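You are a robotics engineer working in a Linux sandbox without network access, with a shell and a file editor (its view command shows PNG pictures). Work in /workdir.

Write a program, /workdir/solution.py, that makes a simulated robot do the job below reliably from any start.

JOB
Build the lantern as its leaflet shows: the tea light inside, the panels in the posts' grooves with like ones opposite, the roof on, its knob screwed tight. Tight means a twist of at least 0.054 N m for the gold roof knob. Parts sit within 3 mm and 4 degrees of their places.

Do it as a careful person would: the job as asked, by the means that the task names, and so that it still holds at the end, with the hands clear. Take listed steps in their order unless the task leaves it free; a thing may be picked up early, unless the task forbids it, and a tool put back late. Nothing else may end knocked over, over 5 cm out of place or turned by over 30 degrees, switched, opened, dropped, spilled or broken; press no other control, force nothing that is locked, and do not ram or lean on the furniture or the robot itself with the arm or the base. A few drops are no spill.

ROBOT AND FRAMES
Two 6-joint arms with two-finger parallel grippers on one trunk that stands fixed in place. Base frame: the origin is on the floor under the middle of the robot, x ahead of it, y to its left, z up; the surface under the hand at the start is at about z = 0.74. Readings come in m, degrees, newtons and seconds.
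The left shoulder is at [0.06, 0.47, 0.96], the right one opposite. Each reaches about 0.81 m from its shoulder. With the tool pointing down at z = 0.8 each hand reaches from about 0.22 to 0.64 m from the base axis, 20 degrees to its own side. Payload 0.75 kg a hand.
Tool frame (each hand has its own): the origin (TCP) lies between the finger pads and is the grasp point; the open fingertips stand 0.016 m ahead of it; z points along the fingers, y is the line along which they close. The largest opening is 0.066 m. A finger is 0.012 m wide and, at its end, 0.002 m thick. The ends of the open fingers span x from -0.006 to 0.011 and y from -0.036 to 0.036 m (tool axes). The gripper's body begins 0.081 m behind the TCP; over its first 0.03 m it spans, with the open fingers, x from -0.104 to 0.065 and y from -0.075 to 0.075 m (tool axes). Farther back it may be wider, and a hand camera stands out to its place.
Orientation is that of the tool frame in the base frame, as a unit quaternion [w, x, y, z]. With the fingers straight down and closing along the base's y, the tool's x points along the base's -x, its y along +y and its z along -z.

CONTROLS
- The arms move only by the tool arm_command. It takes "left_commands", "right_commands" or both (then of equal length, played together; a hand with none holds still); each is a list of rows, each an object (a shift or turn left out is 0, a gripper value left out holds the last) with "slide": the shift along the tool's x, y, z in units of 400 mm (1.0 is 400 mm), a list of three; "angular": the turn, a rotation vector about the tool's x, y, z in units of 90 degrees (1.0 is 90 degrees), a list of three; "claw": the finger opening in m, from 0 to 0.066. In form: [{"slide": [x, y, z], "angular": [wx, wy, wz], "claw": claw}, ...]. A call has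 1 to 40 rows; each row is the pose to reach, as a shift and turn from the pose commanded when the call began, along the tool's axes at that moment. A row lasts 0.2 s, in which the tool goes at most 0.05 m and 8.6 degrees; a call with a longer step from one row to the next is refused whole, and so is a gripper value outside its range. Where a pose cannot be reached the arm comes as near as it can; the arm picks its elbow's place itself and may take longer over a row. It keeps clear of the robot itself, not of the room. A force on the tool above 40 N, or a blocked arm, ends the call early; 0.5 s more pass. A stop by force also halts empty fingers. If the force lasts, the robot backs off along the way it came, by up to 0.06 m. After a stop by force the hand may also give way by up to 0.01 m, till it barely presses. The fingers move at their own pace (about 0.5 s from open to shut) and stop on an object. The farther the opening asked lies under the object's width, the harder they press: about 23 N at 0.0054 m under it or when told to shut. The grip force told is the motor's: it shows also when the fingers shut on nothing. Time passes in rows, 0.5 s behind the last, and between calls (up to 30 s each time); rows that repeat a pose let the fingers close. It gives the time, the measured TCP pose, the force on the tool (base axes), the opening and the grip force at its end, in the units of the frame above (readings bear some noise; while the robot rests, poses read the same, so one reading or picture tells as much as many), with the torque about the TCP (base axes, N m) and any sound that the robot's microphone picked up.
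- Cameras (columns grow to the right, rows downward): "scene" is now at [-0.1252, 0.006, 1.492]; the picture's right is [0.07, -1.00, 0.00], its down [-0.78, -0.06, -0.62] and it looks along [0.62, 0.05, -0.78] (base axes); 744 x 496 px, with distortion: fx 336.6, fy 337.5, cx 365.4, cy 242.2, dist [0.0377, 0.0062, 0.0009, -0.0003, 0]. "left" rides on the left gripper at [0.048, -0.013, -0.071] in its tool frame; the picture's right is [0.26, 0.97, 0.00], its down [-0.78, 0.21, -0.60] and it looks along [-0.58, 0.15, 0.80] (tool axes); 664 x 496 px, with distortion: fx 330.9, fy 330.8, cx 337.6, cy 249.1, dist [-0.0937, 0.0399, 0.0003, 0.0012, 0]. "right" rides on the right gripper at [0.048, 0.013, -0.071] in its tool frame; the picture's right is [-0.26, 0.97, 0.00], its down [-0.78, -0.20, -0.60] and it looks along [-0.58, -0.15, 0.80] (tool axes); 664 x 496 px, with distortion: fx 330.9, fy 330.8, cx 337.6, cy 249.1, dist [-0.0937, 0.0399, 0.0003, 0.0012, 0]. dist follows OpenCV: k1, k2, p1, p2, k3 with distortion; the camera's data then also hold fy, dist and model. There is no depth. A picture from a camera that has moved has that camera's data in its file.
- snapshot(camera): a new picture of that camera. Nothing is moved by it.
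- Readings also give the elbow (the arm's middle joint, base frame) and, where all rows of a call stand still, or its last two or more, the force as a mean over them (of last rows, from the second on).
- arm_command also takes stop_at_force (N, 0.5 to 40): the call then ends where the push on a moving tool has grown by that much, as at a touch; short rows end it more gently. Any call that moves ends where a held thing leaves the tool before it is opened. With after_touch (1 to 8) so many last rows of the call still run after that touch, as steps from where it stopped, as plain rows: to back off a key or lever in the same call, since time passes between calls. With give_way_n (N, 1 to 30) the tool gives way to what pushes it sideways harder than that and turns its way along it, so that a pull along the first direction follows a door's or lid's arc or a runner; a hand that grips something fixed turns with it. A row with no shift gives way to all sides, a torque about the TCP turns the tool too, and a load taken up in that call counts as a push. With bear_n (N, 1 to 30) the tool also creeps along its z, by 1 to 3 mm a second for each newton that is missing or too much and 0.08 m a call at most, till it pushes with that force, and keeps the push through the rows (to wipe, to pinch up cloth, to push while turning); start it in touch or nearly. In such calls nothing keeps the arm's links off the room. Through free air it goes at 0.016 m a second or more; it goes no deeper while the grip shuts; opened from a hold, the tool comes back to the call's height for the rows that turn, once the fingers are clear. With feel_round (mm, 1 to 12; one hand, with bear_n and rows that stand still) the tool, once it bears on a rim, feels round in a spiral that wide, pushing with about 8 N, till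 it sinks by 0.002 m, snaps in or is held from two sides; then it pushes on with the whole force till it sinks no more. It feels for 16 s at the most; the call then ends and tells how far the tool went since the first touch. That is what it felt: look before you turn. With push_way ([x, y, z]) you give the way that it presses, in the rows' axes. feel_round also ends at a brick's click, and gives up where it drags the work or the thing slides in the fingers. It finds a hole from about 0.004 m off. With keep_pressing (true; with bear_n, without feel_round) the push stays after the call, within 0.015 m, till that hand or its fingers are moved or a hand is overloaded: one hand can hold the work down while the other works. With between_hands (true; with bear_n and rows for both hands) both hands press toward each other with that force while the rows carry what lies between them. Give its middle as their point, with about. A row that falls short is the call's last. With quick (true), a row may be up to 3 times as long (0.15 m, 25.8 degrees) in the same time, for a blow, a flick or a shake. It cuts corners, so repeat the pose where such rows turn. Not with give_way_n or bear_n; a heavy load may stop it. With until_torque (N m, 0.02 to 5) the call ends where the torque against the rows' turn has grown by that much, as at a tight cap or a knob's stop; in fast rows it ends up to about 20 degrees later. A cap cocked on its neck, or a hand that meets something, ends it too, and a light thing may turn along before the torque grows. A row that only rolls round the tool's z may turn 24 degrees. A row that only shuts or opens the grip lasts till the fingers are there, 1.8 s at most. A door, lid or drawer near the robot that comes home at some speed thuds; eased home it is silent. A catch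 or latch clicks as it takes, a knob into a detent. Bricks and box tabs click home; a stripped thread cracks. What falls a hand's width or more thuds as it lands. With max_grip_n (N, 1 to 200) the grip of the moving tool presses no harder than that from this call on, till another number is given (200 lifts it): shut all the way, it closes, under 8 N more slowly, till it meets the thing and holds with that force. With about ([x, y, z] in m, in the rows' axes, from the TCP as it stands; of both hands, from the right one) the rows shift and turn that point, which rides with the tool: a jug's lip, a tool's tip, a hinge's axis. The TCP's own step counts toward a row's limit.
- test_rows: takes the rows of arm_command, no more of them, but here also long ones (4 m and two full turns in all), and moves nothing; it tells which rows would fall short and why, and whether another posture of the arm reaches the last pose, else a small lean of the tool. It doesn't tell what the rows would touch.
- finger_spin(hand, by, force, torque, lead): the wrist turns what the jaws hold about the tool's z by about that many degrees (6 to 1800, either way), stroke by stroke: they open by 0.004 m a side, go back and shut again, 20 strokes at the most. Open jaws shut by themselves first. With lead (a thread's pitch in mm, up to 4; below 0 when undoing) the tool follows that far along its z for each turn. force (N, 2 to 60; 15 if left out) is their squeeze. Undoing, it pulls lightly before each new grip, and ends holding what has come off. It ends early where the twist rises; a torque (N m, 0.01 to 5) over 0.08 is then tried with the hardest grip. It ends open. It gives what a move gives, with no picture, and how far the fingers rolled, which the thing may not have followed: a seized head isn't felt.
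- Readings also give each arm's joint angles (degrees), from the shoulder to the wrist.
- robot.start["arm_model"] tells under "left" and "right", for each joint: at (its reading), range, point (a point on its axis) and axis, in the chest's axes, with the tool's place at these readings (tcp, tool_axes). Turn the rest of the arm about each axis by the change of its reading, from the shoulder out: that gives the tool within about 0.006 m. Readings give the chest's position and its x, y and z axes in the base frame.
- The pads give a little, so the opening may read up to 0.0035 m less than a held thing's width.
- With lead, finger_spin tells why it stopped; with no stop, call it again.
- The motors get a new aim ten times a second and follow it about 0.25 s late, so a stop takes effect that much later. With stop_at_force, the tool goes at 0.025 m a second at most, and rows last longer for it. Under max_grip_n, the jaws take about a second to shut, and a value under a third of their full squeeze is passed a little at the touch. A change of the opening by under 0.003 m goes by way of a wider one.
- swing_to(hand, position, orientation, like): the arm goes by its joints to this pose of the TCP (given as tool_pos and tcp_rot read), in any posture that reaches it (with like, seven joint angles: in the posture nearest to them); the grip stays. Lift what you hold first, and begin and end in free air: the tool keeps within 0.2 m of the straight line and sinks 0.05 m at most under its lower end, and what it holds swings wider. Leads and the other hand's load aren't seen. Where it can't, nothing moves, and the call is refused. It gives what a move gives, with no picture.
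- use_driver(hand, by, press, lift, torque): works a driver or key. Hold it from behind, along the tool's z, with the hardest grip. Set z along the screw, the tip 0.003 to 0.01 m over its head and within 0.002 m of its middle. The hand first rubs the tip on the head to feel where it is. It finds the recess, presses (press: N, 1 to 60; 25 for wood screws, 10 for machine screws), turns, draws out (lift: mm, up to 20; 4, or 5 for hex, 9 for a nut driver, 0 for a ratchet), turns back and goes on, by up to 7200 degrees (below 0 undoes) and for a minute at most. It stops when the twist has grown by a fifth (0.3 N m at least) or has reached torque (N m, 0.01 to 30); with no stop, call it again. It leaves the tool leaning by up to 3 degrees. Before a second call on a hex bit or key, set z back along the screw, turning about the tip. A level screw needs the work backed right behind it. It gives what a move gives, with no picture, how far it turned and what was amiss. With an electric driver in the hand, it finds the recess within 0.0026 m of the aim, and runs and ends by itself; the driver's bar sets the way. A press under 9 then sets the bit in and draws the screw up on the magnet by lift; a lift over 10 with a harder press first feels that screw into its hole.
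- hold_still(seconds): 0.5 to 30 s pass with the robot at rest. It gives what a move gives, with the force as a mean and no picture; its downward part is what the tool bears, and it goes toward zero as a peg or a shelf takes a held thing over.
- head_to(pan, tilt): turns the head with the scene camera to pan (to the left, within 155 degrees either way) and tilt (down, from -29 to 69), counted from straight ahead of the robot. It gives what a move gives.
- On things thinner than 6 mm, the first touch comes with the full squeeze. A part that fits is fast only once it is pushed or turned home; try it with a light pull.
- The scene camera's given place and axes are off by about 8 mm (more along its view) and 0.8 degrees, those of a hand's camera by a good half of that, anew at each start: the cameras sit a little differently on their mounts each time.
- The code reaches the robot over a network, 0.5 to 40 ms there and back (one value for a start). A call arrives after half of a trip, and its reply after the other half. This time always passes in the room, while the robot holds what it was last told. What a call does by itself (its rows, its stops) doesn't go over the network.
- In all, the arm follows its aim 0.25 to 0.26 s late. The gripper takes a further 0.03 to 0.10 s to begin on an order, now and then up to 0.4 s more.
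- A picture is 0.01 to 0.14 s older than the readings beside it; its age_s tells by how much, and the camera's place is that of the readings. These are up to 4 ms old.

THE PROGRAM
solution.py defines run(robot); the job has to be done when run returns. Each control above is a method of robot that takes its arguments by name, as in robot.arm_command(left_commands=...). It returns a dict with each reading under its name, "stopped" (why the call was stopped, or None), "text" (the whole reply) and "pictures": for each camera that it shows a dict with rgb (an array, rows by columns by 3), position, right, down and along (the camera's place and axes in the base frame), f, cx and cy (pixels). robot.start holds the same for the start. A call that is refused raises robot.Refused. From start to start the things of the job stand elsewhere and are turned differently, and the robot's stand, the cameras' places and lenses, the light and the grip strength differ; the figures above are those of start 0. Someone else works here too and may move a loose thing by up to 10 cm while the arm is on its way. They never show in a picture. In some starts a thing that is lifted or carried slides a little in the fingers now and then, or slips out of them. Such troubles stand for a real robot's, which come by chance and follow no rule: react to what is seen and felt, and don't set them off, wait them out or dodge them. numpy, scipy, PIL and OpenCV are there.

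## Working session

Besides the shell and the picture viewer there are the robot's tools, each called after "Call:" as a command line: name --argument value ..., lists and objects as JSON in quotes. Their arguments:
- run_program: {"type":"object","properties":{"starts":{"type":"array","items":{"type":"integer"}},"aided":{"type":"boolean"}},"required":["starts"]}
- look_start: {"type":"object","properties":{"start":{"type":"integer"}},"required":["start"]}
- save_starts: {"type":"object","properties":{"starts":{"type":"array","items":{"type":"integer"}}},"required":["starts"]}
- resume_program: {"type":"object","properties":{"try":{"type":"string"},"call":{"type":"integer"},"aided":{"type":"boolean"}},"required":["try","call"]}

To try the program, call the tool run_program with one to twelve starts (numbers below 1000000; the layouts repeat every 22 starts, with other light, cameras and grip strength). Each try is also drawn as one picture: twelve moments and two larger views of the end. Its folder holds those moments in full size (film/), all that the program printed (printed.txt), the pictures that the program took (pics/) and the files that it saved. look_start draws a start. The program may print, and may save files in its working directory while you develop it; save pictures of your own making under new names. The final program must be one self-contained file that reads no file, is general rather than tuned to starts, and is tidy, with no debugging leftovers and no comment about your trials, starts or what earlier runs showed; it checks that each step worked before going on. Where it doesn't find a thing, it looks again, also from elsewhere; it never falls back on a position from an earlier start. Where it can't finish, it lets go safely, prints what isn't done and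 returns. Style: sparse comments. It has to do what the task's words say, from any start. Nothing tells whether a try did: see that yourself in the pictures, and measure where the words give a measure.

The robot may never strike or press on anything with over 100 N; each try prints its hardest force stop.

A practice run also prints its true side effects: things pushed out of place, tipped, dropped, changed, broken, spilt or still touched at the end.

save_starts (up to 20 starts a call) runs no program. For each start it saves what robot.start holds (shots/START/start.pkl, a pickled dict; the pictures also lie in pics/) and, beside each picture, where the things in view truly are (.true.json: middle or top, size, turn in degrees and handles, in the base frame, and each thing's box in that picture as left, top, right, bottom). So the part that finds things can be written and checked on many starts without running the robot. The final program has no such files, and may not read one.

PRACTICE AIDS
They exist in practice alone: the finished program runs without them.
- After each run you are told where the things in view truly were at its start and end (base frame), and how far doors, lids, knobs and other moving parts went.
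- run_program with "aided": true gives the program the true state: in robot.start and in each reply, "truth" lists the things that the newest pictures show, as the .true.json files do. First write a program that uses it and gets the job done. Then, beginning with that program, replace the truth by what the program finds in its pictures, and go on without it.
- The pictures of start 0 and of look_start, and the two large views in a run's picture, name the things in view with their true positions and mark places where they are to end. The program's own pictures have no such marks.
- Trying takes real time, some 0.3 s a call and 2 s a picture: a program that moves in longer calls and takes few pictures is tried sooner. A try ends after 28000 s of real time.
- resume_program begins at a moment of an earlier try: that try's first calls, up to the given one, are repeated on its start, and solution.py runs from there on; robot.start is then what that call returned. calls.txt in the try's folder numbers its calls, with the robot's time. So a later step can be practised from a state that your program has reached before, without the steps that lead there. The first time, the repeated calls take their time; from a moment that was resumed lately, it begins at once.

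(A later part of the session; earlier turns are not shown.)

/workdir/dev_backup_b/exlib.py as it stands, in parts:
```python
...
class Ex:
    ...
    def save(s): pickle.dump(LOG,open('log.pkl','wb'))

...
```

View /tmp/m.png

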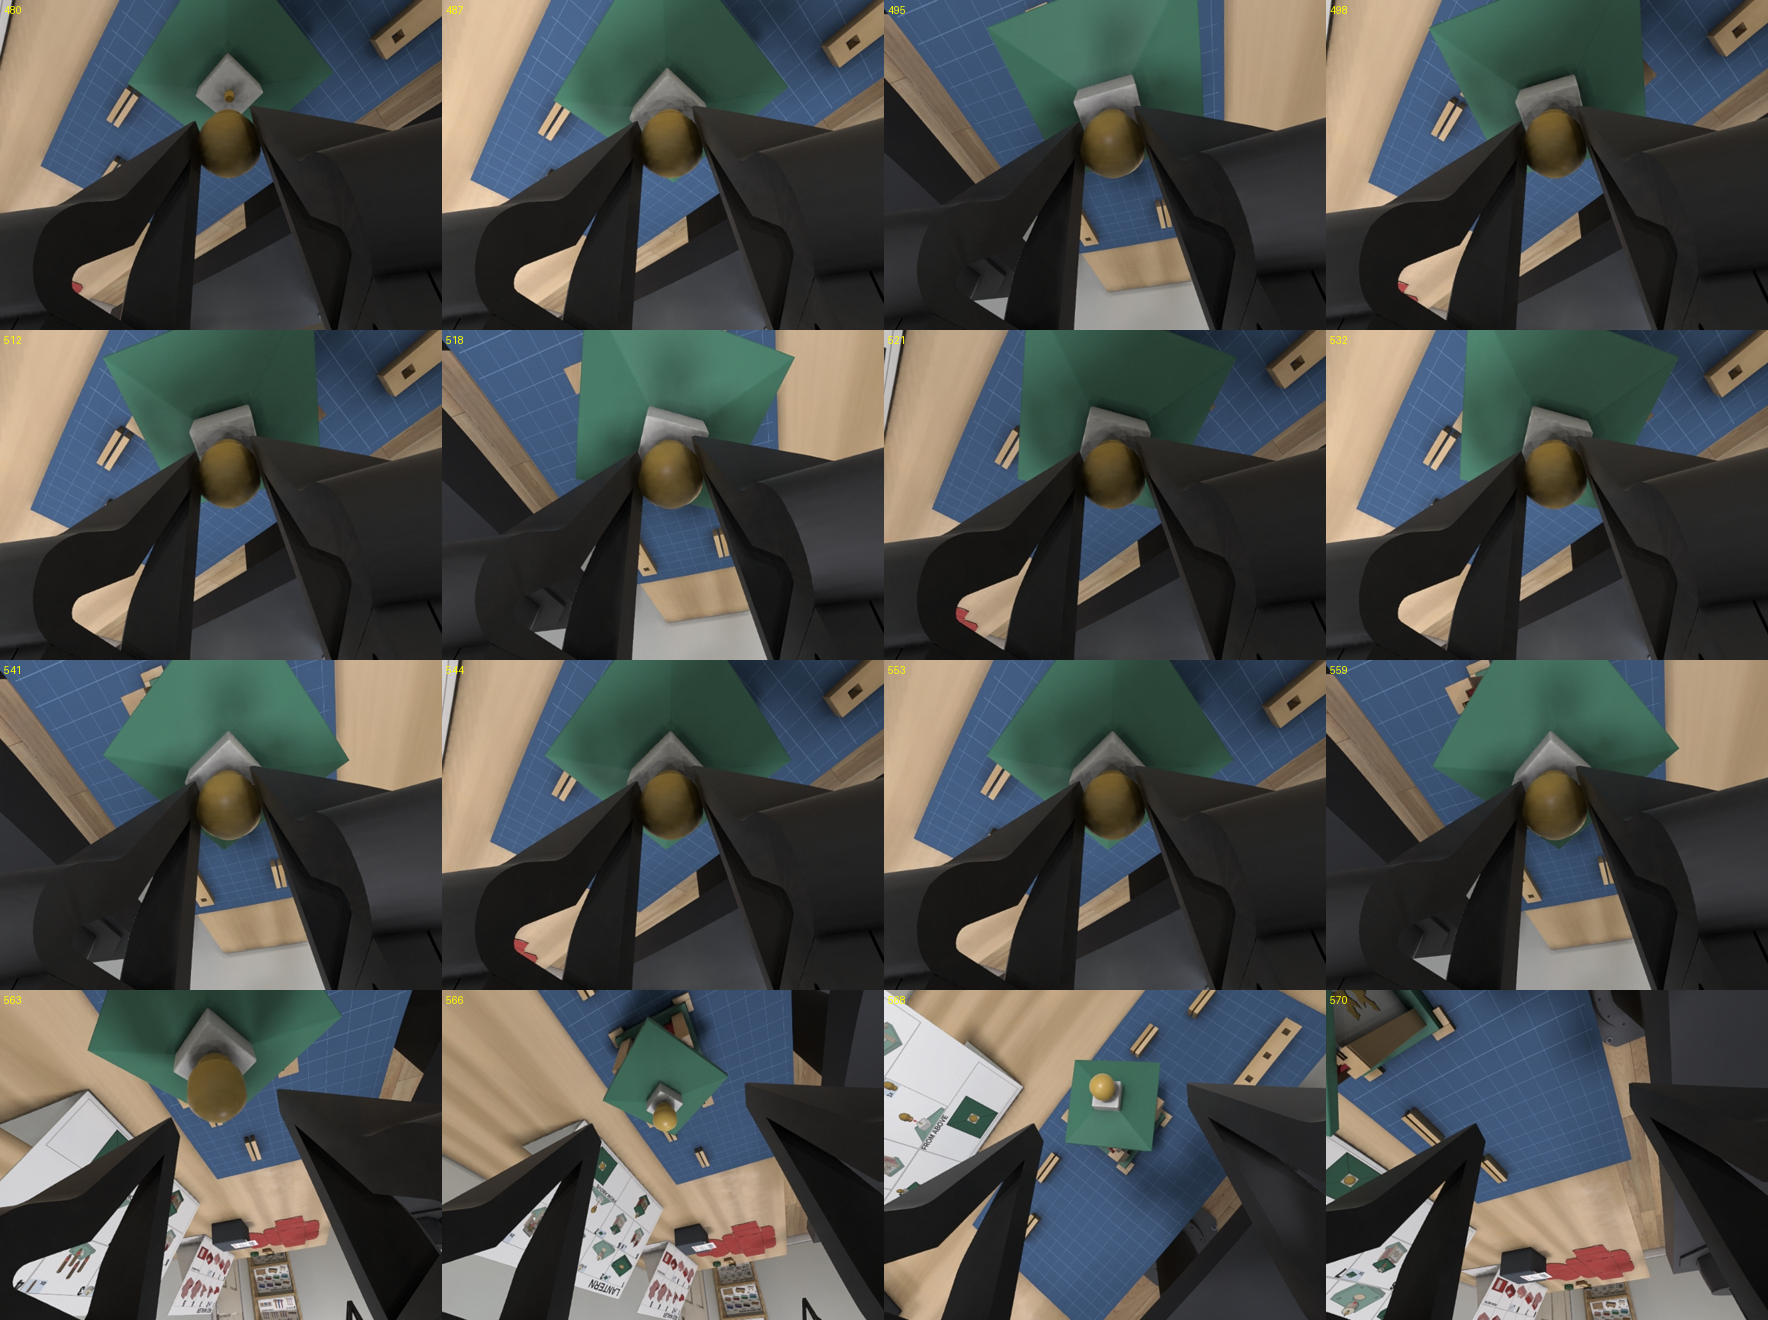

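```bash
cd /workdir/dev; cat mk.sh; cat e14.py; cat kn.py; ./mk.sh e14.py; wc -l ../solution.py
```

```text
#!/bin/bash
cd /workdir/dev; cat p[0-9]*.py dbg.py "$@" > ../solution.py

_run = run
_init = Builder.__init__
def _hook(s, robot): _init(s, robot); _B.append(s)
Builder.__init__ = _hook
def run(robot):
    try: _run(Counted(robot))
    except Exception:
        import traceback; note(traceback.format_exc()); raise
exec(open('ld.py').read().split("if __name__")[0])
for r in sorted(glob.glob('/workdir/runs/%s*/'%sys.argv[1])):
    L=open(r+'out.txt').read().split('\n'); idx=[i for i,l in enumerate(L) if l.startswith('stroke')]
    s=r.split('/')[-2]+' '
    for i in idx[-4:]:
        n=[int(l.split()[1]) for l in L[:i] if l.startswith('  pic')][-1]
        d=pickle.load(open(r+'pic%03d.pkl'%n,'rb')); t={x['name'].split()[-1]:x for x in d['truth']}
        w=[l for l in L[i:i+14] if l.startswith('  wrung')]
        s+=' | roof %.0f knob-roof %.0f'%(wrap(t['roof']['yaw'],90),wrap(t['knob']['yaw']-t['roof']['yaw']))+(' then '+w[0][8:36] if w else '')
    print(s)
1922 ../solution.py
```

Call:
run_program --starts '[213,212]' --aided true

```text
start 213: the program ran to its end; ended at 758 s after 551 calls; force stops 0; side effects: none; picture: runs/046_start213/film.png
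truly, at the start (base frame, m): battery tea light middle [0.568, 0.275, 0.771], turned -128.0 degrees; grooved corner post middle [0.36, -0.125, 0.809], turned 0.0 degrees; grooved corner post middle [0.36, -0.175, 0.809], turned 0.0 degrees; grooved corner post middle [0.36, -0.225, 0.809], turned 90.0 degrees; grooved corner post middle [0.36, -0.275, 0.809], turned -90.0 degrees; white snowflake panel middle [0.549, 0.17, 0.8], turned -90.0 degrees; red star panel middle [0.509, -0.25, 0.8], turned -90.0 degrees; white snowflake panel middle [0.549, -0.13, 0.8], turned -90.0 degrees; red star panel middle [0.509, 0.29, 0.8], turned -90.0 degrees; lantern roof middle [0.321, 0.354, 0.78], turned -176.0 degrees; gold roof knob middle [0.418, -0.242, 0.767], turned -53.0 degrees; blue project board middle [0.45, 0.02, 0.754], turned -90.0 degrees; lantern base middle [0.49, 0.02, 0.761], turned -90.0 degrees; lantern leaflet middle [0.737, 0.017, 0.873], turned -90.0 degrees
truly, at the end (base frame, m): grooved corner post middle [0.44, -0.042, 0.813], turned 179.0 degrees; grooved corner post middle [0.441, 0.042, 0.813], turned 89.0 degrees; grooved corner post middle [0.525, 0.041, 0.813], turned -1.0 degrees; white snowflake panel middle [0.441, -0.001, 0.818], turned -91.0 degrees; red star panel middle [0.483, 0.042, 0.818], turned 179.0 degrees; lantern roof middle [0.483, 0.0, 0.892], turned 180.0 degrees; gold roof knob middle [0.483, 0.0, 0.93], turned -176.0 degrees; red mailer right front ear middle [0.325, 0.595, 0.741], turned to -0.0 degrees (shut 90.0, open 0.0); red mailer right wall top middle [0.41, 0.554, 0.741], turned to 0.0 degrees (shut 90.0, open 0.0); red mailer right outer wall middle [0.41, 0.587, 0.741], turned to -0.0 degrees (shut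 90.0, open 0.0); red mailer right inner wall middle [0.41, 0.522, 0.741], turned to 0.0 degrees (shut 90.0, open 0.0); red mailer front wall middle [0.324, 0.71, 0.741], turned to 0.0 degrees (shut 90.0, open 0.0); red mailer middle [0.41, 0.71, 0.741], turned -90.0 degrees; red mailer right back ear middle [0.495, 0.595, 0.741], turned to 0.0 degrees (shut 90.0, open 0.0); address label middle [0.576, 0.46, 0.815], turned -90.0 degrees; red mailer back wall middle [0.496, 0.71, 0.741], turned to -0.0 degrees (shut 90.0, open 0.0)
truly, parts that move: red mailer right front ear turns from 90 (shut) to 0 (open) degrees: -0 at the start, -0 to -0 on the way, -0 at the end; red mailer right wall top turns from 90 (shut) to 0 (open) degrees: 0 at the start, 0 to 0 on the way, 0 at the end; red mailer right outer wall turns from 90 (shut) to 0 (open) degrees: -0 at the start, -0 to -0 on the way, -0 at the end; red mailer right inner wall turns from 90 (shut) to 0 (open) degrees: 0 at the start, 0 to 0 on the way, 0 at the end; red mailer front wall turns from 90 (shut) to 0 (open) degrees: 0 at the start, 0 to 0 on the way, 0 at the end; red mailer right back ear turns from 90 (shut) to 0 (open) degrees: 0 at the start, 0 to 0 on the way, 0 at the end; red mailer back wall turns from 90 (shut) to 0 (open) degrees: -0 at the start, -0 to -0 on the way, -0 at the end
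The lantern is built.

start 212: the program ran to its end; ended at 826 s after 619 calls; force stops 0; side effects: none; picture: runs/046_start212/film.png
truly, at the start (base frame, m): battery tea light middle [0.355, 0.319, 0.771], turned -77.0 degrees; grooved corner post middle [0.41, -0.125, 0.809], turned 0.0 degrees; grooved corner post middle [0.41, -0.175, 0.809], turned 0.0 degrees; grooved corner post middle [0.41, -0.225, 0.809], turned 90.0 degrees; grooved corner post middle [0.41, -0.275, 0.809], turned -90.0 degrees; white snowflake panel middle [0.599, 0.17, 0.8], turned -90.0 degrees; red star panel middle [0.559, -0.25, 0.8], turned -90.0 degrees; white snowflake panel middle [0.599, -0.13, 0.8], turned -90.0 degrees; red star panel middle [0.559, 0.29, 0.8], turned -90.0 degrees; lantern roof middle [0.474, 0.278, 0.781], turned -105.0 degrees; gold roof knob middle [0.338, -0.268, 0.767], turned -111.0 degrees; blue project board middle [0.5, 0.02, 0.754], turned -90.0 degrees; lantern base middle [0.54, 0.02, 0.761], turned -90.0 degrees
truly, at the end (base frame, m): grooved corner post middle [0.485, -0.04, 0.813], turned -179.0 degrees; grooved corner post middle [0.485, 0.044, 0.813], turned 91.0 degrees; grooved corner post middle [0.569, 0.044, 0.813], turned 2.0 degrees; white snowflake panel middle [0.485, 0.001, 0.818], turned -89.0 degrees; red star panel middle [0.527, 0.044, 0.818], turned -180.0 degrees; lantern roof middle [0.527, 0.002, 0.892], turned -89.0 degrees; gold roof knob middle [0.527, 0.002, 0.93], turned 135.0 degrees; red mailer right front ear middle [0.375, 0.595, 0.741], turned to -0.0 degrees (shut 90.0, open 0.0); red mailer right wall top middle [0.46, 0.554, 0.741], turned to 0.0 degrees (shut 90.0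, open 0.0); red mailer front wall middle [0.374, 0.71, 0.741], turned to 0.0 degrees (shut 90.0, open 0.0); red mailer right outer wall middle [0.46, 0.587, 0.741], turned to -0.0 degrees (shut 90.0, open 0.0); red mailer right inner wall middle [0.46, 0.522, 0.741], turned to 0.0 degrees (shut 90.0, open 0.0); red mailer middle [0.46, 0.71, 0.741], turned -90.0 degrees; red mailer right back ear middle [0.545, 0.595, 0.741], turned to 0.0 degrees (shut 90.0, open 0.0); red mailer left front ear middle [0.375, 0.825, 0.741], turned to -0.0 degrees (shut 90.0, open 0.0); address label middle [0.626, 0.46, 0.815], turned -90.0 degrees
truly, parts that move: red mailer right front ear turns from 90 (shut) to 0 (open) degrees: -0 at the start, -0 to -0 on the way, -0 at the end; red mailer right wall top turns from 90 (shut) to 0 (open) degrees: 0 at the start, 0 to 0 on the way, 0 at the end; red mailer right outer wall turns from 90 (shut) to 0 (open) degrees: -0 at the start, -0 to -0 on the way, -0 at the end; red mailer right inner wall turns from 90 (shut) to 0 (open) degrees: 0 at the start, 0 to 0 on the way, 0 at the end; red mailer front wall turns from 90 (shut) to 0 (open) degrees: 0 at the start, 0 to 0 on the way, 0 at the end; red mailer right back ear turns from 90 (shut) to 0 (open) degrees: 0 at the start, 0 to 0 on the way, 0 at the end; red mailer left front ear turns from 90 (shut) to 0 (open) degrees: -0 at the start, -0 to -0 on the way, -0 at the end
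The lantern is built.
```

```bash
cd /workdir/runs; for r in 04[0136]_* 039_* 038_*; do [ -f $r/out.txt ] && { echo -n "$r "; grep -E "^  (on stud|turned|pulled)" $r/out.txt | sed 's/  */ /g' | tr '\n' ';' | cut -c1-330; echo; }; done
```

```text
040_start110  on stud [ 0.96 -0.39 56.51] [ 4. 2. 12.]; turned [ 1.06 -1.36 55.63] [-2. -1. 4.]; pulled [ 0.91 -2.15 59.46] 56.249 [ 0. 0. -5.];

040_start112 
040_start113  on stud [-0.4 0.41 56.65] [2. 2. 4.]; turned [-0.78 1.42 55.49] [2. 2. 9.]; pulled [-1.1 0.73 59.46] 55.942 [ 0. 1. -5.];

040_start115  on stud [ 0.97 1.39 57.76] [ 4. 1. 11.]; turned [-2.97 0.56 54.89] [2. 2. 6.]; pulled [-2.71 0.23 60.41] 56.153 [ 0. -0. -4.];

040_start117  on stud [ 0.66 0.96 56.85] [1. 0. 8.]; turned [ 0.37 2.85 56.48] [ 2. 1. 10.]; pulled [ 0.2 3.06 60.12] 56.265 [ 1. -0. -3.];

040_start118  on stud [-0.23 -0.02 56.32] [ 3. 1. 10.]; turned [ 0.51 -0.1 55.56] [3. 1. 8.]; pulled [ 0.23 -0.17 59.05] 56.397 [-0. 0. -6.];

040_start119  on stud [-0.8 0.64 56.23] [ 2. -0. 9.]; turned [ 0.54 1.51 55.53] [ 3. 3. 10.]; pulled [ 0.27 2.1 59.86] 55.065 [-1. -1. -5.];

040_start121  on stud [-0.04 -0.05 56.1 ] [2. 2. 7.]; turned [-0.07 -0.3 55.67] [0. 1. 5.]; pulled [ 0.28 -0.66 59.27] 56.196 [-0. 1. -4.];

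041_start112  on stud [ 1.31 1.14 56.33] [3. 2. 7.]; turned [ 1.52 0.25 55.35] [ 0. -0. 7.]; pulled [ 0.46 -0.42 58.84] 56.224 [ 0. -0. -5.];

041_start123  on stud [ 1.09 -0.05 56.99] [2. 1. 5.]; turned [ 2.4 -1.19 55.81] [0. 1. 6.]; pulled [ 0.36 -0.99 60.95] 56.112 [-0. -1. -5.];

041_start125  on stud [ 1.78 -0.09 56.68] [ 2. 2. 14.]; turned [ 2.49 -0.56 55.66] [ 3. 3. 13.]; pulled [ 2.8 -0.41 59.4 ] 56.313 [-1. 1. -4.];

041_start126  on stud [ 0. -0.55 56.84] [2. 1. 7.]; turned [ 0.13 0.32 55.89] [ 4. 2. 12.]; pulled [-0.78 -1.23 58.89] 56.409 [-1. -0. -5.];

041_start127  on stud [ 1.31 0.07 56.62] [ 0. -0. 9.]; turned [ 2.02 -0.21 55.85] [-0. -1. 9.]; pulled [ 2.21 -0.1 59.24] 56.262 [ 0. 0. -4.];

041_start128  on stud [-0.61 0.23 56.59] [ 0. -0. 7.]; turned [-0.8 0.61 55.85] [-1. -0. 4.]; pulled [-0.55 1.74 59.32] 56.249 [ 1. 0. -5.];

041_start129  on stud [ 0.31 -0.35 56.68] [2. 1. 8.]; turned [-0.23 0.76 56.13] [-0. -1. 6.]; pulled [ 0. 0.61 59.99] 56.278 [-0. 1. -5.];

041_start130  on stud [ 0.28 -0.18 57.06] [2. 0. 4.]; turned [-0.54 0.14 56.01] [-1. 0. 4.]; pulled [ 0.86 0.4 61.68] 55.961 [-3. -1. -4.];

041_start131  on stud [-0.33 0.6 56.83] [2. 1. 4.]; turned [-0.08 0.72 56.15] [1. 1. 6.]; pulled [ 0.67 -0.41 59.49] 56.285 [ 0. 1. -4.];

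043_start132  on stud [ 0.63 0.2 56.96] [-1. 0. 4.]; turned [ 0.72 0.67 55.58] [-2. -1. 2.]; pulled [-0.15 0.06 58.59] 55.982 [-1. -1. -5.];

043_start133  on stud [-0.1 0.1 56.78] [1. 2. 7.]; turned [ 1.01 0.9 56.01] [-0. 0. 4.]; pulled [ 1.21 1.22 59.68] 56.133 [ 0. 0. -5.];

043_start134  on stud [ 1.18 -0.61 57.08] [0. 1. 6.]; turned [ 1.94 -1.13 55.94] [ 4. 3. 12.]; pulled [ 1.44 -1.49 60.08] 56.224 [-0. -0. -5.];

043_start135  on stud [-0.27 0.01 56.65] [3. 1. 7.]; turned [-0.68 0.61 55.82] [ 0. -1. 3.]; pulled [ 0.02 0.9 61.17] 56.449 [ 2. 1. -5.];

043_start136  on stud [-0.77 -0.23 56.2 ] [4. 1. 9.]; turned [-0.27 0.37 55.49] [ 4. 2. 12.]; pulled [ 0.24 0.18 59.05] 56.169 [-0. -0. -5.];

043_start137  on stud [ 0.52 0.96 56.77] [ 1. -0. 3.]; turned [ 0.84 0.02 55.93] [1. 0. 4.]; pulled [ 0.34 -0.31 58.92] 56.2 [ 0. 1. -5.];

043_start138  on stud [ 0.45 0.4 56.57] [2. 1. 6.]; turned [ 0.19 -0.28 55.89] [2. 2. 8.]; pulled [-0.01 0.23 59.69] 56.082 [-1. 0. -5.];

043_start139  on stud [-0.22 0.28 56.55] [1. 1. 8.]; turned [-0.34 -0.3 55.88] [ 0. -0. 6.]; pulled [-0.55 -0.73 60.71] 56.158 [-0. 0. -4.];

043_start140  on stud [-0.33 0.85 57.6 ] [2. 1. 5.]; turned [-0.1 0.75 55.96] [-3. -1. 4.]; pulled [-0.45 0.43 59.65] 56.303 [-1. -0. -6.];

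043_start141  on stud [ 1.24 1.39 56.86] [0. 1. 6.]; turned [ 1.16 2.02 55.91] [ 2. 2. 12.]; pulled [ 0.97 1.8 62.61] 55.82 [-1. -1. -5.];

043_start142  on stud [ 1.02 -0.19 56.89] [5. 3. 6.]; turned [ 0.18 -0.77 56.61] [6. 2. 2.]; pulled [ 0.95 -0.76 60.99] 56.133 [-0. -0. -4.];

043_start143  on stud [ 0.4 0.05 56.46] [ 2. 1. 10.]; turned [ 1.13 0.24 56.09] [0. 0. 8.]; pulled [ 1.03 -0.03 60.13] 56.238 [ 0. 1. -5.];

046_start212  on stud [-0.42 0.38 56.37] [2. 2. 6.]; turned [-0.7 1.05 55.48] [-1. -1. 7.]; pulled [-1.28 0.4 58.69] 56.099 [ 2. 0. -5.];

046_start213  on stud [ 1.07 -0.24 57.3 ] [ 3. 2. 13.]; turned [ 1.31 0.01 56.68] [-0. 0. 8.]; pulled [ 0.73 0.24 60.2 ] 56.367 [-0. 0. -6.];

039_start67  on stud [-0.56 0.28 55.87] [ 2. 0. 12.]; turned [ 0.53 1.2 55.43] [1. 2. 8.] [-0.2 0.11 0.07]; pulled [ 1.14 1.13 59.93] 55.885 [ 1. -0. -4.];

039_start70  on stud [-0.23 0.32 56.91] [1. 1. 5.]; turned [ 4.21 0.83 56.41] [-1. 1. 5.] [-0.06 0. 0.01]; pulled [ 4.56 0.01 58.54] 56.05 [ 0. 1. -5.];

039_start72  on stud [ 0.39 0.08 56.92] [2. 3. 7.]; turned [ 0.36 -1.12 56.12] [2. 2. 6.] [-0.17 0.24 0. ]; pulled [ 0.11 -1.35 59.41] 56.229 [ 2. 1. -2.];

039_start76  on stud [-0.58 -0.16 56.36] [1. 1. 8.]; turned [-0.69 2.67 56.18] [2. 1. 9.] [-0.08 0.22 -0.03]; pulled [-0.15 2.52 60.46] 56.142 [-0. 0. -5.];

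039_start78  on stud [-0.77 -0.98 56.82] [1. 1. 5.]; turned [-1.08 -0.66 55.79] [2. 0. 5.] [ 0.04 0.18 -0.02]; pulled [-2.46 -1.46 61.77] 61.172 [ 6. 2. -2.]; on stud [-1.69 -0.19 62.86] [ 0. -0. 13.]; turned [-1.69 0.18 61.74] [ 4. 1. 14.] [-0.19 0.21 0.07]; pulled [-1.71 0.09 66.5 ] 64.504 [ 1. 1. -3.]; on stud [-1.39 -1.33 62.02] [ 3. 2.

039_start80  on stud [ 0.32 0.38 56.78] [3. 1. 6.]; turned [ 0.15 0.35 55.69] [2. 0. 7.] [-0.2 0.3 0.06]; pulled [ 0.6 0.32 60.33] 56.258 [ 1. 0. -5.];

038_start47  on stud [ 0.44 0.39 56.67] [2. 1. 9.]; turned [ 0.1 0.55 56.03] [ 0. -0. 7.] [0.01 0.02 0.04]; pulled [ 0.18 0.55 59.5 ] 56.039 [-1. 0. -5.];
```

```bash
cd /workdir/runs; grep -n -A32 "^knob hold" 046_start213/out.txt | cut -c1-200 | head -60; cat 045_start212/printed.txt; grep -n -i -E "swing" 045_start212/calls.txt
```

```text
543:knob hold [ 0.32  0.35 24.18] 179.604
544-  on stud [ 1.07 -0.24 57.3 ] [ 3.  2. 13.]
545-  turned [ 1.31  0.01 56.68] [-0.  0.  8.]
546-look right miss True
547-  pic 82
548-    TRUE roof(0 0 z114 y-179 t0) knob(0 0 z171 y-56 t0) 
549-held fit 3.5 [ 0.23  0.06 -0.2  -0.08 -0.26  0.07] 0.65 99.109
550-refit [0.17 0.39 0.32 0.31 0.5  1.83] 0.967 161.803
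551-  pulled [ 0.73  0.24 60.2 ] 56.367 [-0.  0. -6.]
552-look right miss True
553-  pic 83
554-    TRUE roof(1 1 z111 y-180 t0) knob(1 1 z167 y-56 t0) 
555-refit [-0.1  -0.    1.3   1.43  2.1   0.67] 0.864 243.433
556-stroke 56.112 [-0.62  0.66  3.61] 0.845 [-0.22 -0.09  1.5   1.06  1.71  0.39]
557-  hover 0 [-0.68  0.38  0.94] [ 1. -1.  3.]
558-  hover 1 [ 0.24 -0.08 -1.44] [ 1. -0.  2.]
559-  wrung [-0.04, 0.12, 0.03] 119.425 [1. 0. 0.] 32.8
560-  spun 0 [ 0.42 -0.12 -0.83] 119.425 23.5
561-look right miss True
562-  pic 84
563-    TRUE post(-42 42 z5 y91 t0) post(42 -42 z5 y-91 t0) panel(42 0 z18 y-91 t0) panel(0 -42 z18 y180 t0) roof(0 0 z111 y179 t0) knob(0 0 z167 y66 t0) 
564-refit [-0.11  0.05 -1.27 -0.51 -0.49 -0.06] 0.919 241.877
565-stroke 55.341 [ 0.67 -0.3  -2.01] 0.902 [-0.33 -0.03  0.23  0.55  1.22  0.33]
566-  hover 0 [-0.14 -0.62  0.39] [0. 0. 3.]
567-  hover 1 [-0.3   0.77 -0.62] [0. 1. 3.]
568-  hover 2 [0.06 0.06 0.2 ] [1. 0. 3.]
569-  wrung [-0.07, 0.2, 0.0] 119.632 [3. 1. 0.] 32.9
570-  spun 0 [-0.12 -0.06  0.09] 119.632 23.5
571-look right miss True
572-  pic 85
573-    TRUE post(-42 -42 z5 y180 t0) panel(0 -42 z18 y179 t0) panel(1 42 z18 y180 t0) knob(0 0 z166 y-173 t0) 
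574-refit [0.07 0.03 0.47 0.12 0.61 0.05] 0.918 240.377
575-stroke 54.637 [-0.02 -0.04 -0.23] 0.868 [-0.26 -0.01  0.7   0.67  1.83  0.38]
Trying again: a move ended early: stopped in row 7 (right hand): the force on the tool passed its limit at 42 N (the readings are from after the stop); the commanded pose is now the measured one
The lantern is built.
146:146 236.7 s swing_to
670:670 858.0 s swing_to
681:681 867.1 s swing_to
```

```bash
cd /workdir/runs/045_start212; sed -n '120,165p' calls.txt | tr '\n' ';'; echo; ls pics/*.png | sed 's/pics.//' | awk -F_ '$1>100 && $1<200' | tr '\n' ' '; cat pics/$(ls pics | grep json | sed -n 40p); ls film
```

```text
120 211.8 s arm_command;121 213.0 s arm_command;122 213.7 s arm_command;123 214.9 s arm_command;124 215.6 s arm_command;125 216.7 s arm_command;126 217.5 s arm_command;127 218.6 s arm_command;128 219.4 s arm_command;129 220.5 s arm_command;130 221.3 s arm_command;131 222.4 s arm_command;132 222.4 s snapshot;133 223.4 s arm_command;134 224.6 s arm_command;135 225.3 s arm_command;136 226.5 s arm_command;137 227.2 s arm_command;138 228.3 s arm_command;139 229.1 s arm_command;140 230.2 s arm_command;141 231.0 s arm_command;142 232.1 s arm_command;143 232.9 s arm_command;144 234.0 s arm_command;145 235.9 s arm_command;146 236.7 s swing_to;147 237.4 s arm_command;148 238.7 s arm_command;149 240.1 s arm_command;150 241.8 s arm_command;151 241.9 s snapshot;152 245.6 s arm_command;153 245.7 s snapshot;154 250.3 s arm_command;155 250.4 s snapshot;156 251.4 s arm_command;157 252.2 s arm_command;158 253.3 s arm_command;159 254.3 s arm_command;160 255.4 s arm_command;161 256.2 s arm_command;162 257.3 s arm_command;163 258.1 s arm_command;164 259.2 s arm_command;165 260.1 s arm_command;
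101_right.png 103_left.png 125_scene.png 129_right.png 131_right.png 142_right.png 144_right.png 158_right.png 179_right.png 181_right.png 183_right.png 196_right.png 198_right.png {"position": [0.345, -0.3518, 0.9403], "right": [0.9405, -0.3388, 0.0259], "down": [-0.2538, -0.6496, 0.7167], "along": [-0.226, -0.6806, -0.6969], "f": 330.9, "cx": 337.6, "cy": 249.1, "fy": 330.8, "dist": [-0.0937, 0.0399, 0.0003, 0.0012, 0], "model": "radial", "age_s": 0.019}00_0s.png
01_35s.png
02_78s.png
03_122s.png
04_184s.png
05_242s.png
06_299s.png
07_417s.png
08_573s.png
09_717s.png
10_842s.png
11_919s.png
```

```bash
cd /workdir/dev; sed -n 130,238p p2_parts.py; cat ld.py; cat dbg.py
```

```text
    """The edge points of a shape that a picture should show, and the colour steps found across each."""

    def __init__(self, shape, T, pic, others):
        eye, R = pic.T[:3, 3], T[:3, :3]
        view = unit(moved(inv(T), eye) - shape.points)
        a, b = (view * shape.first).sum(1), (view * shape.second).sum(1)
        bend = (shape.first * shape.second).sum(1)
        rim, outline = bend > 0.99995, (a > 0) != (b > 0)
        i = np.nonzero(outline | (np.minimum(a, b) > 0.12) & (rim | (bend < 0.7)))[0]
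        points = moved(T, shape.points[i])
        shown = ((points - eye) @ pic.T[:3, 2] > 0.02) & pic.inside(pic.project(points), 4)
        for other, at in [(shape, T), *others]:
            shown[shown] = ~other.hides(at, points[shown], eye, -0.0002 if at is T else 0.0004)
        i, self.points = i[shown], points[shown]
        self.pic, self.rim, self.outline, self.hues = pic, rim[i], outline[i], shape.hues[i]
        self.uv = pic.project(self.points)
        along = (pic.project(self.points + shape.tangents[i] @ R.T * 1e-4) - self.uv) * 1e4
        self.weight = np.minimum(1, np.linalg.norm(along, axis=1) * shape.spacing[i] / 2.5)
        self.out = unit(along)[:, ::-1] * [-1, 1] * np.where(a[i] > 0, 1, -1)[:, None]
        m, n = cKDTree(self.uv).query_pairs(3.5, output_type="ndarray").T
        across = np.abs(((self.uv[m] - self.uv[n]) * self.out[m]).sum(1))
        blend = (np.abs((self.out[m] * self.out[n]).sum(1)) > 0.95) & (across > 0.4) & (across < 2.6) \
            & (self.outline[m] != self.outline[n])
        blend = np.r_[m[blend], n[blend]]
        self.weight[blend] *= 0.5 * self.outline[blend]
        self.shift = np.stack([((pic.project(self.points + d) - self.uv) * self.out).sum(1) * 1e4 for d in 1e-4 * np.eye(3)], 1)

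    def search(self, span):
        """Keeps the offsets (pixels) and strengths of the best steps within this span."""
        d = np.arange(-span - 4, span + 4.1, 0.5)
        uv = self.uv[:, None] + d[:, None] * self.out[:, None]
        side = self.out[:, None, ::-1] * [-1.2, 1.2]
        before, on, after = (sample(self.pic.soft, uv + k * side) for k in (-1, 0, 1))
        colour = (before + on + after) / 3
        step = np.zeros_like(colour)
        step[:, 1:-1] = colour[:, 2:] - colour[:, :-2]
        size = np.sqrt((step ** 2).sum(2) + 4 * ((step - step.mean(2, keepdims=True)) ** 2).sum(2))
        straight = (step ** 2).sum(2) / ((step ** 2).sum(2) + (((after - before) / 2.4) ** 2).sum(2) + 1)
        like = likeness(sample(self.pic.hue, uv), self.hues[:, None])
        inner, outer = np.roll(like, 5, 1), np.roll(like, -5, 1)
        kind = np.where(self.outline[:, None], 1 - 0.6 * outer,
                        np.where(self.rim[:, None], np.where(step.sum(2) < 0, 1, 1 - outer), 0.7 * outer))
        blocked = (sample(self.pic.robot.view(np.uint8), uv) > 0) | ~self.pic.inside(uv, 2)
        lower, upper = np.roll(size, 1, 1), np.roll(size, -1, 1)
        peak = (size > lower) & (size >= upper) & (np.abs(d) <= span) & ~blocked
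        strength = peak * np.tanh(size / (colour.mean(2) + 25) / 0.13) * straight ** 2 * (0.05 + 0.95 * inner) * kind
        offset = d + 0.25 * (upper - lower) / np.maximum(2 * size - lower - upper, 1e-6)
        best = np.argsort(-strength, 1)[:, :5]
        self.offsets, self.strengths = np.take_along_axis(offset, best, 1), np.take_along_axis(strength, best, 1)
        self.open = ~blocked[:, len(d) // 2]


class Fit:
    """The pose of a shape that best explains some pictures, given a guess and its spread.

    The spread's columns are the turns and shifts, in the shape's own axes, that are to be expected."""

    def __init__(self, shape, guess, spread, pics, others=()):
        self.T, self.support, self.seen, self.score = guess, 0.0, 0.0, 0.0
        self.spread = spread
        n, rng = spread.shape[1], np.random.default_rng(0)
        x, wide = np.zeros(n), 1.0
        for stage in range(4):
            views = [e for e in (Edges(shape, self.T, pic, others) for pic in pics) if len(e.uv)]
            if not views:
                return
            R = self.T[:3, :3]
            J = np.vstack([np.c_[np.cross(e.points - self.T[:3, 3], e.shift) @ R, e.shift @ R] for e in views]) @ spread
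            reach = np.quantile(np.linalg.norm(J, axis=1), 0.8) * wide
            for e in views:
                e.search(int(np.clip(3 * reach + 3, 4, 60)))
            offsets, strengths, weight, free = (np.concatenate([getattr(e, k) for e in views])
                                                for k in ("offsets", "strengths", "weight", "open"))
            move = np.zeros(n)
            while reach > 0.7:
                move = self.best_draw(J, offsets, strengths * weight[:, None], x, move + wide * rng.normal(size=(700, n)),
                                      max(1.0, reach / 3))
                wide, reach = wide * 0.55, reach * 0.55
                if stage < 2 and reach > 2 and np.abs(J @ move).max() > 12:
                    break
            for blur in (1.3, 1.0, 0.8, 0.8):
                miss = offsets - (J @ move)[:, None]
                share = strengths * np.exp(-0.5 * (miss / blur) ** 2)
                share *= weight[:, None] / (share.sum(1, keepdims=True) + 0.15)
                information = (J.T * share.sum(1)) @ J + np.eye(n)
                move = move + np.linalg.solve(information, J.T @ (share * miss).sum(1) - x - move)
            x += move
            self.T = guess @ twist(spread @ x)
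            if stage and reach <= 0.7 and np.abs(J @ move).max() < 1:
                break
        match = np.minimum(1, 2 * (strengths * np.exp(-0.5 * (offsets - (J @ move)[:, None]) ** 2)).max(1))
        self.seen = (weight * free).sum()
        self.score = (weight * match).sum()
        self.support = self.score / max(self.seen, 8)

    @staticmethod
    def best_draw(J, offsets, strengths, x, draws, blur):
        d = np.arange(-130, 131) / 2
        table = (strengths[..., None] * np.exp(-0.5 * ((offsets[..., None] - d) / blur) ** 2)).max(1)
        draws[0] = draws.mean(0)
        where = np.clip(2 * J @ draws.T + 130.5, 0, 260).astype(int)
        return draws[(np.take_along_axis(table, where, 1).sum(0) - 0.5 * ((x + draws) ** 2).sum(1)).argmax()]


def play(turn=(0, 0, 0), shift=(0, 0, 0), pivot=(0, 0, 0)):
    """A spread: turns (degrees) about a pivot and shifts (mm) along the shape's axes."""
    spread = np.diag(np.r_[np.radians(turn), np.array(shift) / 1e3])
    spread[3:, :3] = np.cross(pivot, spread[:3, :3].T).T
    return spread[:, spread.any(0)]
import sys,glob,os
_src=''.join(open('/workdir/dev/'+f).read() for f in sorted(os.listdir('/workdir/dev')) if f[0]=='p' and f[1].isdigit() and f.endswith('.py'))+open('/workdir/dev/dbg.py').read()
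open('/tmp/all_%d.py'%os.getpid(),'w').write(_src)
exec(compile(_src,'/tmp/all_%d.py'%os.getpid(),'exec'))
def rundir(run=None):
    if run is None: return sorted(glob.glob('/workdir/runs/*/'),key=os.path.getmtime)[-1]
    return sorted(glob.glob(f'/workdir/runs/{run}*/'))[-1]
def load(run=None,only=None):
    out={}
    for f in sorted(glob.glob(rundir(run)+'pic[0-9]*.pkl')):
        n=int(f[-7:-4])
        if only and n not in only: continue
        d=pickle.load(open(f,'rb'))
        K=d['K']; p=Picture(dict(rgb=cv2.imdecode(d.pop('png'),1),f=K[0,0],fy=K[1,1],cx=K[0,2],cy=K[1,2],dist=d['dist'],right=[1,0,0],down=[0,1,0],along=[0,0,1],position=[0,0,0]))
        vars(p).update(d); p.number=n; out[n]=p
    return out
def sheet(ims,cols=3,sc=1,out='/tmp/m.png',rot=False,labels=None):
    o=[]
    for i,im in enumerate(ims):
        lab=labels[i] if labels else str(getattr(im,'number',''))
        im=getattr(im,'rgb',im)
        if rot: im=im[::-1,::-1]
        im=cv2.resize(im,None,fx=sc,fy=sc,interpolation=cv2.INTER_CUBIC if sc>1 else cv2.INTER_AREA)
        cv2.putText(im,lab,(4,14),0,0.5,(255,255,0),1); o.append(im)
    H=max(i.shape[0] for i in o);W=max(i.shape[1] for i in o)
    o=[np.pad(i,((0,H-i.shape[0]),(0,W-i.shape[1]),(0,0))) for i in o]
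    while len(o)%cols: o.append(np.zeros_like(o[0]))
    cv2.imwrite(out,np.vstack([np.hstack(o[i:i+cols]) for i in range(0,len(o),cols)])[...,::-1])
def ortho(p,T,u0,u1,v0,v1,res,gamma=1):
    """view of the plane z=0 of frame T; u right, v up"""
    U,V=np.meshgrid(np.arange(u0,u1,res)+res/2,np.arange(v1,v0,-res)-res/2)
    uv=p.project(moved(T,np.stack([U,V,0*U],-1))).astype(np.float32)
    im=cv2.remap(p.rgb,uv[...,0],uv[...,1],cv2.INTER_CUBIC)
    return (255*(im/255.)**gamma).astype(np.uint8)
def ticks(im,u0,u1,v0,v1,res,st):
    im=im.copy()
    for u in np.arange(math.ceil(u0/st)*st,u1,st):
        x=int(round((u-u0)/res)); im[::4,x:x+1]=(0,255,255); cv2.putText(im,'%g'%round(u*1e3,1),(x+1,im.shape[0]-3),0,0.35,(255,255,0),1)
    for v in np.arange(math.ceil(v0/st)*st,v1,st):
        y=int(round((v1-v)/res)); im[y:y+1,::4]=(0,255,255); cv2.putText(im,'%g'%round(v*1e3,1),(1,y-1),0,0.35,(255,255,0),1)
    return im
U6=np.array([57.3]*3+[1e3]*3)
def overlay(shape,T,p,sc=4,others=(),pad=25,size=None):
    e=Edges(shape,T,p,others)
    if not len(e.uv): return np.zeros((50,50,3),np.uint8)
    e.search(4)
    lo=np.maximum(e.uv.min(0)-pad,0).astype(int); hi=np.minimum(e.uv.max(0)+pad,p.rgb.shape[1::-1]).astype(int)
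    if size: sc=size/max(hi-lo)
    im=cv2.resize((255*(p.rgb[lo[1]:hi[1],lo[0]:hi[0]]/255.)**0.75).astype(np.uint8),None,fx=sc,fy=sc,interpolation=cv2.INTER_CUBIC)
    m=np.minimum(1,2*(e.strengths*np.exp(-0.5*e.offsets**2)).max(1))
    for uv,k,w,o in zip(e.uv,m,e.weight,e.open):
        c=(0,0,255) if not o or w==0 else (int(255*(1-k)),int(255*k),0)
        cv2.circle(im,tuple((((uv-lo+0.5)*sc-0.5)*16).round().astype(int).tolist()),16,c,-1,cv2.LINE_AA,4)
    return im[::-1,::-1].copy()
def show(T): return np.r_[T[:3,3]*1e3,yaw_of(T),tilt_of(T)]
if __name__=='__main__':
    n=list(map(int,sys.argv[4:])); P=load(None if sys.argv[1]=='-' else sys.argv[1],n)
    sheet([P[i] for i in n],int(sys.argv[2]),float(sys.argv[3]),rot=True)


import os, pickle
np.set_printoptions(precision=2, suppress=True, linewidth=220)
_out = open('out.txt', 'w') if 'runs' in os.getcwd() else None
_n = [0]; _truth = {}
U6 = np.array([57.3] * 3 + [1e3] * 3)
def show(T): return np.r_[T[:3, 3] * 1e3, yaw_of(T), tilt_of(T)]
def note(*a):
    print(*[round(float(x), 3) if isinstance(x, (float, np.floating)) else x for x in a], file=_out, flush=True)
def keep(pic, arm, reply):
    if _out is None: return
    _n[0] += 1
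    d = {k: v for k, v in vars(pic).items() if k in ('K', 'dist', 'T', 'told', 'placed')}
    d['png'] = cv2.imencode('.png', pic.rgb)[1]; d['truth'] = reply.get('truth'); d['name'] = 'scene'
    if arm: d.update(name=arm.name, q=arm.q, cal=arm.cal, mount=arm.mount(), tool=arm.tool(), width=arm.width)
    pic.number = _n[0]; pic.truth = d['truth']
    note('  pic', _n[0])
    with open('pic%03d.pkl' % _n[0], 'wb') as f: pickle.dump(d, f)
    if d['truth'] and arm and _B: tell(d['truth'])
_B = []
def hear(reply):
    extra = [l for l in reply["text"].split("\n") if l and not l.startswith(("left_", "right_", "chest", "head", "time_s")) and "joints allow a turn" not in l]
    if extra and extra != _truth.get('extra'): note("  HEAR", reply['time_s'], reply["stopped"], extra)
    _truth['extra'] = extra
def tell(truth):
    b = _B[0]; base = [t for t in truth if t['name'] == 'lantern base']
    if base: _truth['base'] = base[0]
    if 'base' not in _truth: return
    B = upright(np.array(_truth['base']['centre']) - [0, 0, 0.009], _truth['base']['yaw'] + 90); s = ''
    for t in truth:
        p = moved(inv(B), t['centre']) * 1e3
        if np.abs(p[:2]).max() < 70 and any(n in t['name'] for n in ('light', 'post', 'panel', 'roof', 'knob')):
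            line = '%s(%.0f %.0f z%.0f y%.0f t%.0f) ' % (t['name'].split()[-1], p[0], p[1], (t['foot_top_z'][0] - 0.752) * 1e3, t['yaw'] - _truth['base']['yaw'] - 90, t['tilt'])
            if line not in _truth.setdefault('seen', set()): s += line; _truth['seen'].add(line)
    if s: note('    TRUE', s)
class Counted:
    def __init__(s, robot, n=0): s.r, s.n, s.start, s.Refused = robot, n, robot.start, robot.Refused
    def __getattr__(s, k):
        def call(**a):
            s.n += 1; return getattr(s.r, k)(**a)
        return call
def shapes(): return [POST, LIGHT, ROOF, KNOB, *PANELS.values()]
def save(b, tag):
    d = {k: v for k, v in vars(b).items() if k not in ('robot', 'pictures', 'reply', 'mishaps')}
    class P(pickle.Pickler):
        def persistent_id(s, o): return shapes().index(o) if isinstance(o, Shape) else None
        def reducer_override(s, o): return (globals_new, (type(o).__name__,), vars(o)) if isinstance(o, (Arm, Part)) and 0 else NotImplemented
    flat = dict(d); arms = [vars(a) for a in b.arms]; parts = [vars(p) for p in b.parts]
    for k in ('left', 'right', 'arms', 'arm', 'light', 'posts', 'panels', 'roof', 'knob', 'parts', 'loose'): flat.pop(k, None)
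    flat['held'] = b.parts.index(b.held) if b.held else None
    with open('state_%s.pkl' % tag, 'wb') as f: P(f).dump((flat, arms, parts, b.robot.n, dict(_truth), b.robot.start['arm_model'] if 'arm_model' in b.robot.start else None))
    note('=== state', tag, 'call', b.robot.n, 't', b.reply['time_s'])
def restore(robot, path):
    class U(pickle.Unpickler):
        def persistent_load(s, i): return shapes()[i]
    flat, arms, parts, n, tr, _ = U(open(path, 'rb')).load()
    b = Builder.__new__(Builder); vars(b).update(flat); b.robot = Counted(robot, n); b.reply = robot.start; b.mishaps = (Trouble, robot.Refused, np.linalg.LinAlgError)
    b.left, b.right = b.arms = [Arm.__new__(Arm) for _ in arms]
    for a, v in zip(b.arms, arms): a.push = np.zeros(3); vars(a).update(v); a.cal = np.r_[a.cal, np.zeros(len(CAL_SPREAD) - len(a.cal))]
    b.light, b.posts, b.panels, b.roof, b.knob = kit(); b.parts = [b.light, *b.posts, *b.panels, b.roof, b.knob]
    for p, v in zip(b.parts, parts): vars(p).update({k: x for k, x in v.items() if k not in ('grips',)})
    b.loose = [b.roof, b.light, b.knob]
    b.held = None if b.held is None else b.parts[b.held]; b.arm = b.right
    _truth.update(tr); _B.append(b); return b
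def mark(b, tag): save(b, tag)
```

```bash
cd /workdir/runs/045_start212; python3 - <<'E'
from PIL import Image, ImageDraw
import glob
names=[142,144,158,179,181,183]
W,H=664,496
M=Image.new('RGB',(W*3,H*2))
for i,n in enumerate(names):
    f=glob.glob(f'pics/{n:03d}_*.png')[0]
    im=Image.open(f).convert('RGB').resize((W,H))
    ImageDraw.Draw(im).text((4,4),str(n),fill=(255,255,0))
    M.paste(im,(W*(i%3),H*(i//3)))
M.save('/tmp/m.png')
E
grep -n -E "hover|plan|probe|carry|press|width" ../046_start212/out.txt | sed -n 1,70p | cut -c1-170
```

```text
66:plan left roof 0.735 [-26.12 258.02   0.    74.46   0.  ] -> [-90. 180.   0.  90.   0.] lean 10.0 q [ 34.  28. 102.  10.  45. -65.] [ 0.  0. 45.]
70:  hover 0 [0.76 1.05 0.26] [-2.  2.  1.]
71:  hover 1 [0.59 1.15 0.44] [ 2. -0.  3.]
72:width 29.2 [ 0.08  0.05 -0.06 -0.56 -1.44 -1.33]
79:  hover 0 [ 0.43 -1.37  2.15] [ 2. -1.  2.]
80:  hover 1 [-0.24 -1.23  0.85] [ 2. -0.  2.]
81:  hover 2 [-0.15 -0.8  -0.23] [ 2. -1.  2.]
82:  carry 10.0 [ 0.14  0.24  0.04 -0.88  1.42 -0.58] [-1.  2.  1.] 29.2
83:  carry 4.0 [ 0.2   0.39 -0.26 -1.17  1.06 -1.46] [-4.  2.  2.] 29.2
84:  carry -0.5 [ 0.06  0.18 -0.   -0.09  0.93  1.82] [-0. -0.  3.] 29.2
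89:plan right knob 1.214 [-161.93 -288.09    0.      0.      0.  ] -> [-90.  60.   0. 120.   0.] lean 25.0 q [ 55.  59.  52.  10.  46. -16.] [ 0.  0. 15.]
93:  hover 0 [-0.64 -0.05  0.64] [2. 2. 3.]
94:width 23.5 [ 0.12  0.13 -0.1   0.21 -0.13 -1.24]
101:  hover 0 [1.87 3.31 2.96] [-0. -2.  2.]
102:  hover 1 [ 2.65 -0.11  4.5 ] [1. 3. 2.]
103:  hover 2 [3.76 4.37 5.05] [-4. -8.  3.]
104:  carry 10.0 [-0.76  0.31  0.14 -2.04 -1.91 -4.25] [ -8. -11.   2.] 23.5
105:  carry 4.0 [-0.26 -0.07  0.12 -0.57  0.08 -0.08] [ 0. -1.  2.] 23.5
106:  carry -0.5 [ 0.07 -0.33  0.23 -0.34  0.57  2.64] [2. 3. 2.] 23.5
127:plan right tea light 2.115 [-145.15  299.28    0.      0.      0.  ] -> [40.  0. 12. 30.  0.] lean 10.0 q [ 23.  31. 101.  13.  44. -56.] [ 0.   0.  16.5]
132:  hover 0 [-0.01 -0.06  0.98] [-1. -1.  2.]
133:width 36.3 [ 0.14 -0.19  0.    0.49  1.64 -1.02]
142:  hover 0 [-1.15 -0.39  1.71] [ 0. -0.  2.]
143:  hover 1 [-0.47 -0.01 -1.41] [ 2. -0.  2.]
149:  carry 1.0 [ 0.13 -0.    0.1  -0.44  0.85 -0.13] [-2. -1.  2.] 36.3
150:  probe [ 0.13 -0.    0.1  -0.44  0.85 -0.13] 2.5 [-2. -1.  2.]
151:  press 3 [ 0.17 -0.26  0.13  0.74  1.01  0.81] [ 4.  1. -1.]
157:plan right post 1.82 [ -90.03 -145.13    1.     -0.07    0.04] -> [  -1.88  -42.03    5.   -179.95    0.  ] lean 10.0 q [ 19.  17. 111.  14.  51. -74.] [ 0.  0. 84.]
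161:  hover 0 [ 1.09 -0.05  0.37] [1. 1. 4.]
162:width 15.4 [-0.26  0.09 -0.04 -1.06  0.03 -0.8 ]
171:  hover 0 [-2.43  0.12 -0.71] [2. 0. 3.]
172:  hover 1 [-0.03  1.53  0.27] [1. 0. 3.]
173:  hover 2 [ 0.32 -0.61 -0.77] [2. 0. 3.]
179:  carry 8.0 [ 0.07  0.18  0.2  -0.55 -0.13 -0.78] [2. 1. 3.] 15.4
180:  probe [ 0.07  0.18  0.2  -0.55 -0.13 -0.78] 2.6 [2. 1. 3.]
181:  carry 2.0 [ 0.    0.07  0.21  0.2  -0.49  0.66] [1. 1. 4.] 15.4
182:  press 3 [-0.03  0.02  0.31  0.35 -0.55 -0.22] [1. 1. 6.]
188:plan right post 1.827 [ -89.69 -195.05    1.     -0.15    0.12] -> [-1.78 42.29  5.   89.93  0.  ] lean 10.0 q [ 37.  21. 104.  -7.  49.  46.] [ 0.  0. 84.]
192:  hover 0 [1.22 0.37 0.22] [ 1. -0.  4.]
193:  hover 1 [-0.39 -0.49  0.05] [1. 0. 3.]
194:width 15.3 [-0.08 -0.05  0.06  0.26  0.42 -0.26]
203:  hover 0 [1.05 2.29 1.97] [0. 1. 3.]
204:  hover 1 [ 1.41  0.2  -0.18] [1. 0. 3.]
205:  hover 2 [-0.68  0.73  0.41] [2. 1. 3.]
206:  hover 3 [-2.15  0.59 -1.05] [-0.  0.  1.]
207:  hover 4 [-0.67 -0.39  0.73] [2. 1. 4.]
213:  hover 0 [ 0.12 -2.11  1.55] [ 2. -0.  2.]
214:  hover 1 [ 0.18 -0.23  1.05] [0. 0. 2.]
215:  carry 8.0 [ 0.08 -0.21  0.19 -0.31  0.49  4.13] [ 1. -0.  8.] 15.3
216:  probe [ 0.08 -0.21  0.19 -0.31  0.49  4.13] 2.2 [ 1. -0.  8.]
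218:  carry 2.0 [-0.11  0.52  0.22 -3.16 -0.28  1.21] [-5. -3.  2.] 15.3
219:  press 3 [-0.03  0.53  0.31 -3.12 -0.48  0.1 ] [1. 0. 8.]
225:plan right post 2.023 [ -90.12 -245.08    1.     90.38    0.05] -> [ 82.4  -41.96   5.   -89.92   0.  ] lean 15.0 q [ 13.  29.  91.  19.  58. -81.] [ 0.  0. 84.]
229:  hover 0 [0.37 0.34 0.18] [1. 1. 4.]
230:width 15.1 [-0.24 -0.    0.06 -0.44 -0.38 -0.53]
239:  hover 0 [-0.71 -1.39 -1.32] [2. 0. 3.]
240:  hover 1 [ 0.    0.27 -1.57] [ 2. -0.  2.]
241:  hover 2 [ 0.41  0.8  -1.29] [ 2. -0.  2.]
242:  hover 3 [-1.83  0.49  1.69] [2. 0. 3.]
243:  hover 4 [-2.16  0.57  1.62] [2. 0. 3.]
244:  hover 5 [ 0.09  0.45 -0.04] [ 1. -0.  3.]
250:  hover 0 [ 0.   -0.08 -0.77] [ 2. -0.  3.]
251:  carry 8.0 [ 0.08  0.03 -0.25 -0.31 -0.13  1.22] [2. 0. 3.] 15.1
252:  probe [ 0.08  0.03 -0.25 -0.31 -0.13  1.22] 2.6 [2. 0. 3.]
253:  carry 2.0 [-0.    0.32 -0.26 -0.29 -0.35 -0.56] [0. 0. 3.] 15.1
254:  press 3 [-0.05  0.4  -0.21 -0.51 -0.52 -0.07] [-3. -0.  4.]
260:plan right post 2.061 [ -90.1  -295.04    1.    -89.81    0.09] -> [82.01 42.43  5.    0.3   0.  ] lean 15.0 q [32. 30. 89. -9. 50. 42.] [ 0.  0. 84.]
264:  hover 0 [-0.01  1.44 -0.82] [ 2. -1.  3.]
265:  hover 1 [ 0.62 -1.18  0.3 ] [1. 1. 2.]
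266:  hover 2 [-0.08 -0.94 -0.65] [ 1. -0.  4.]
```

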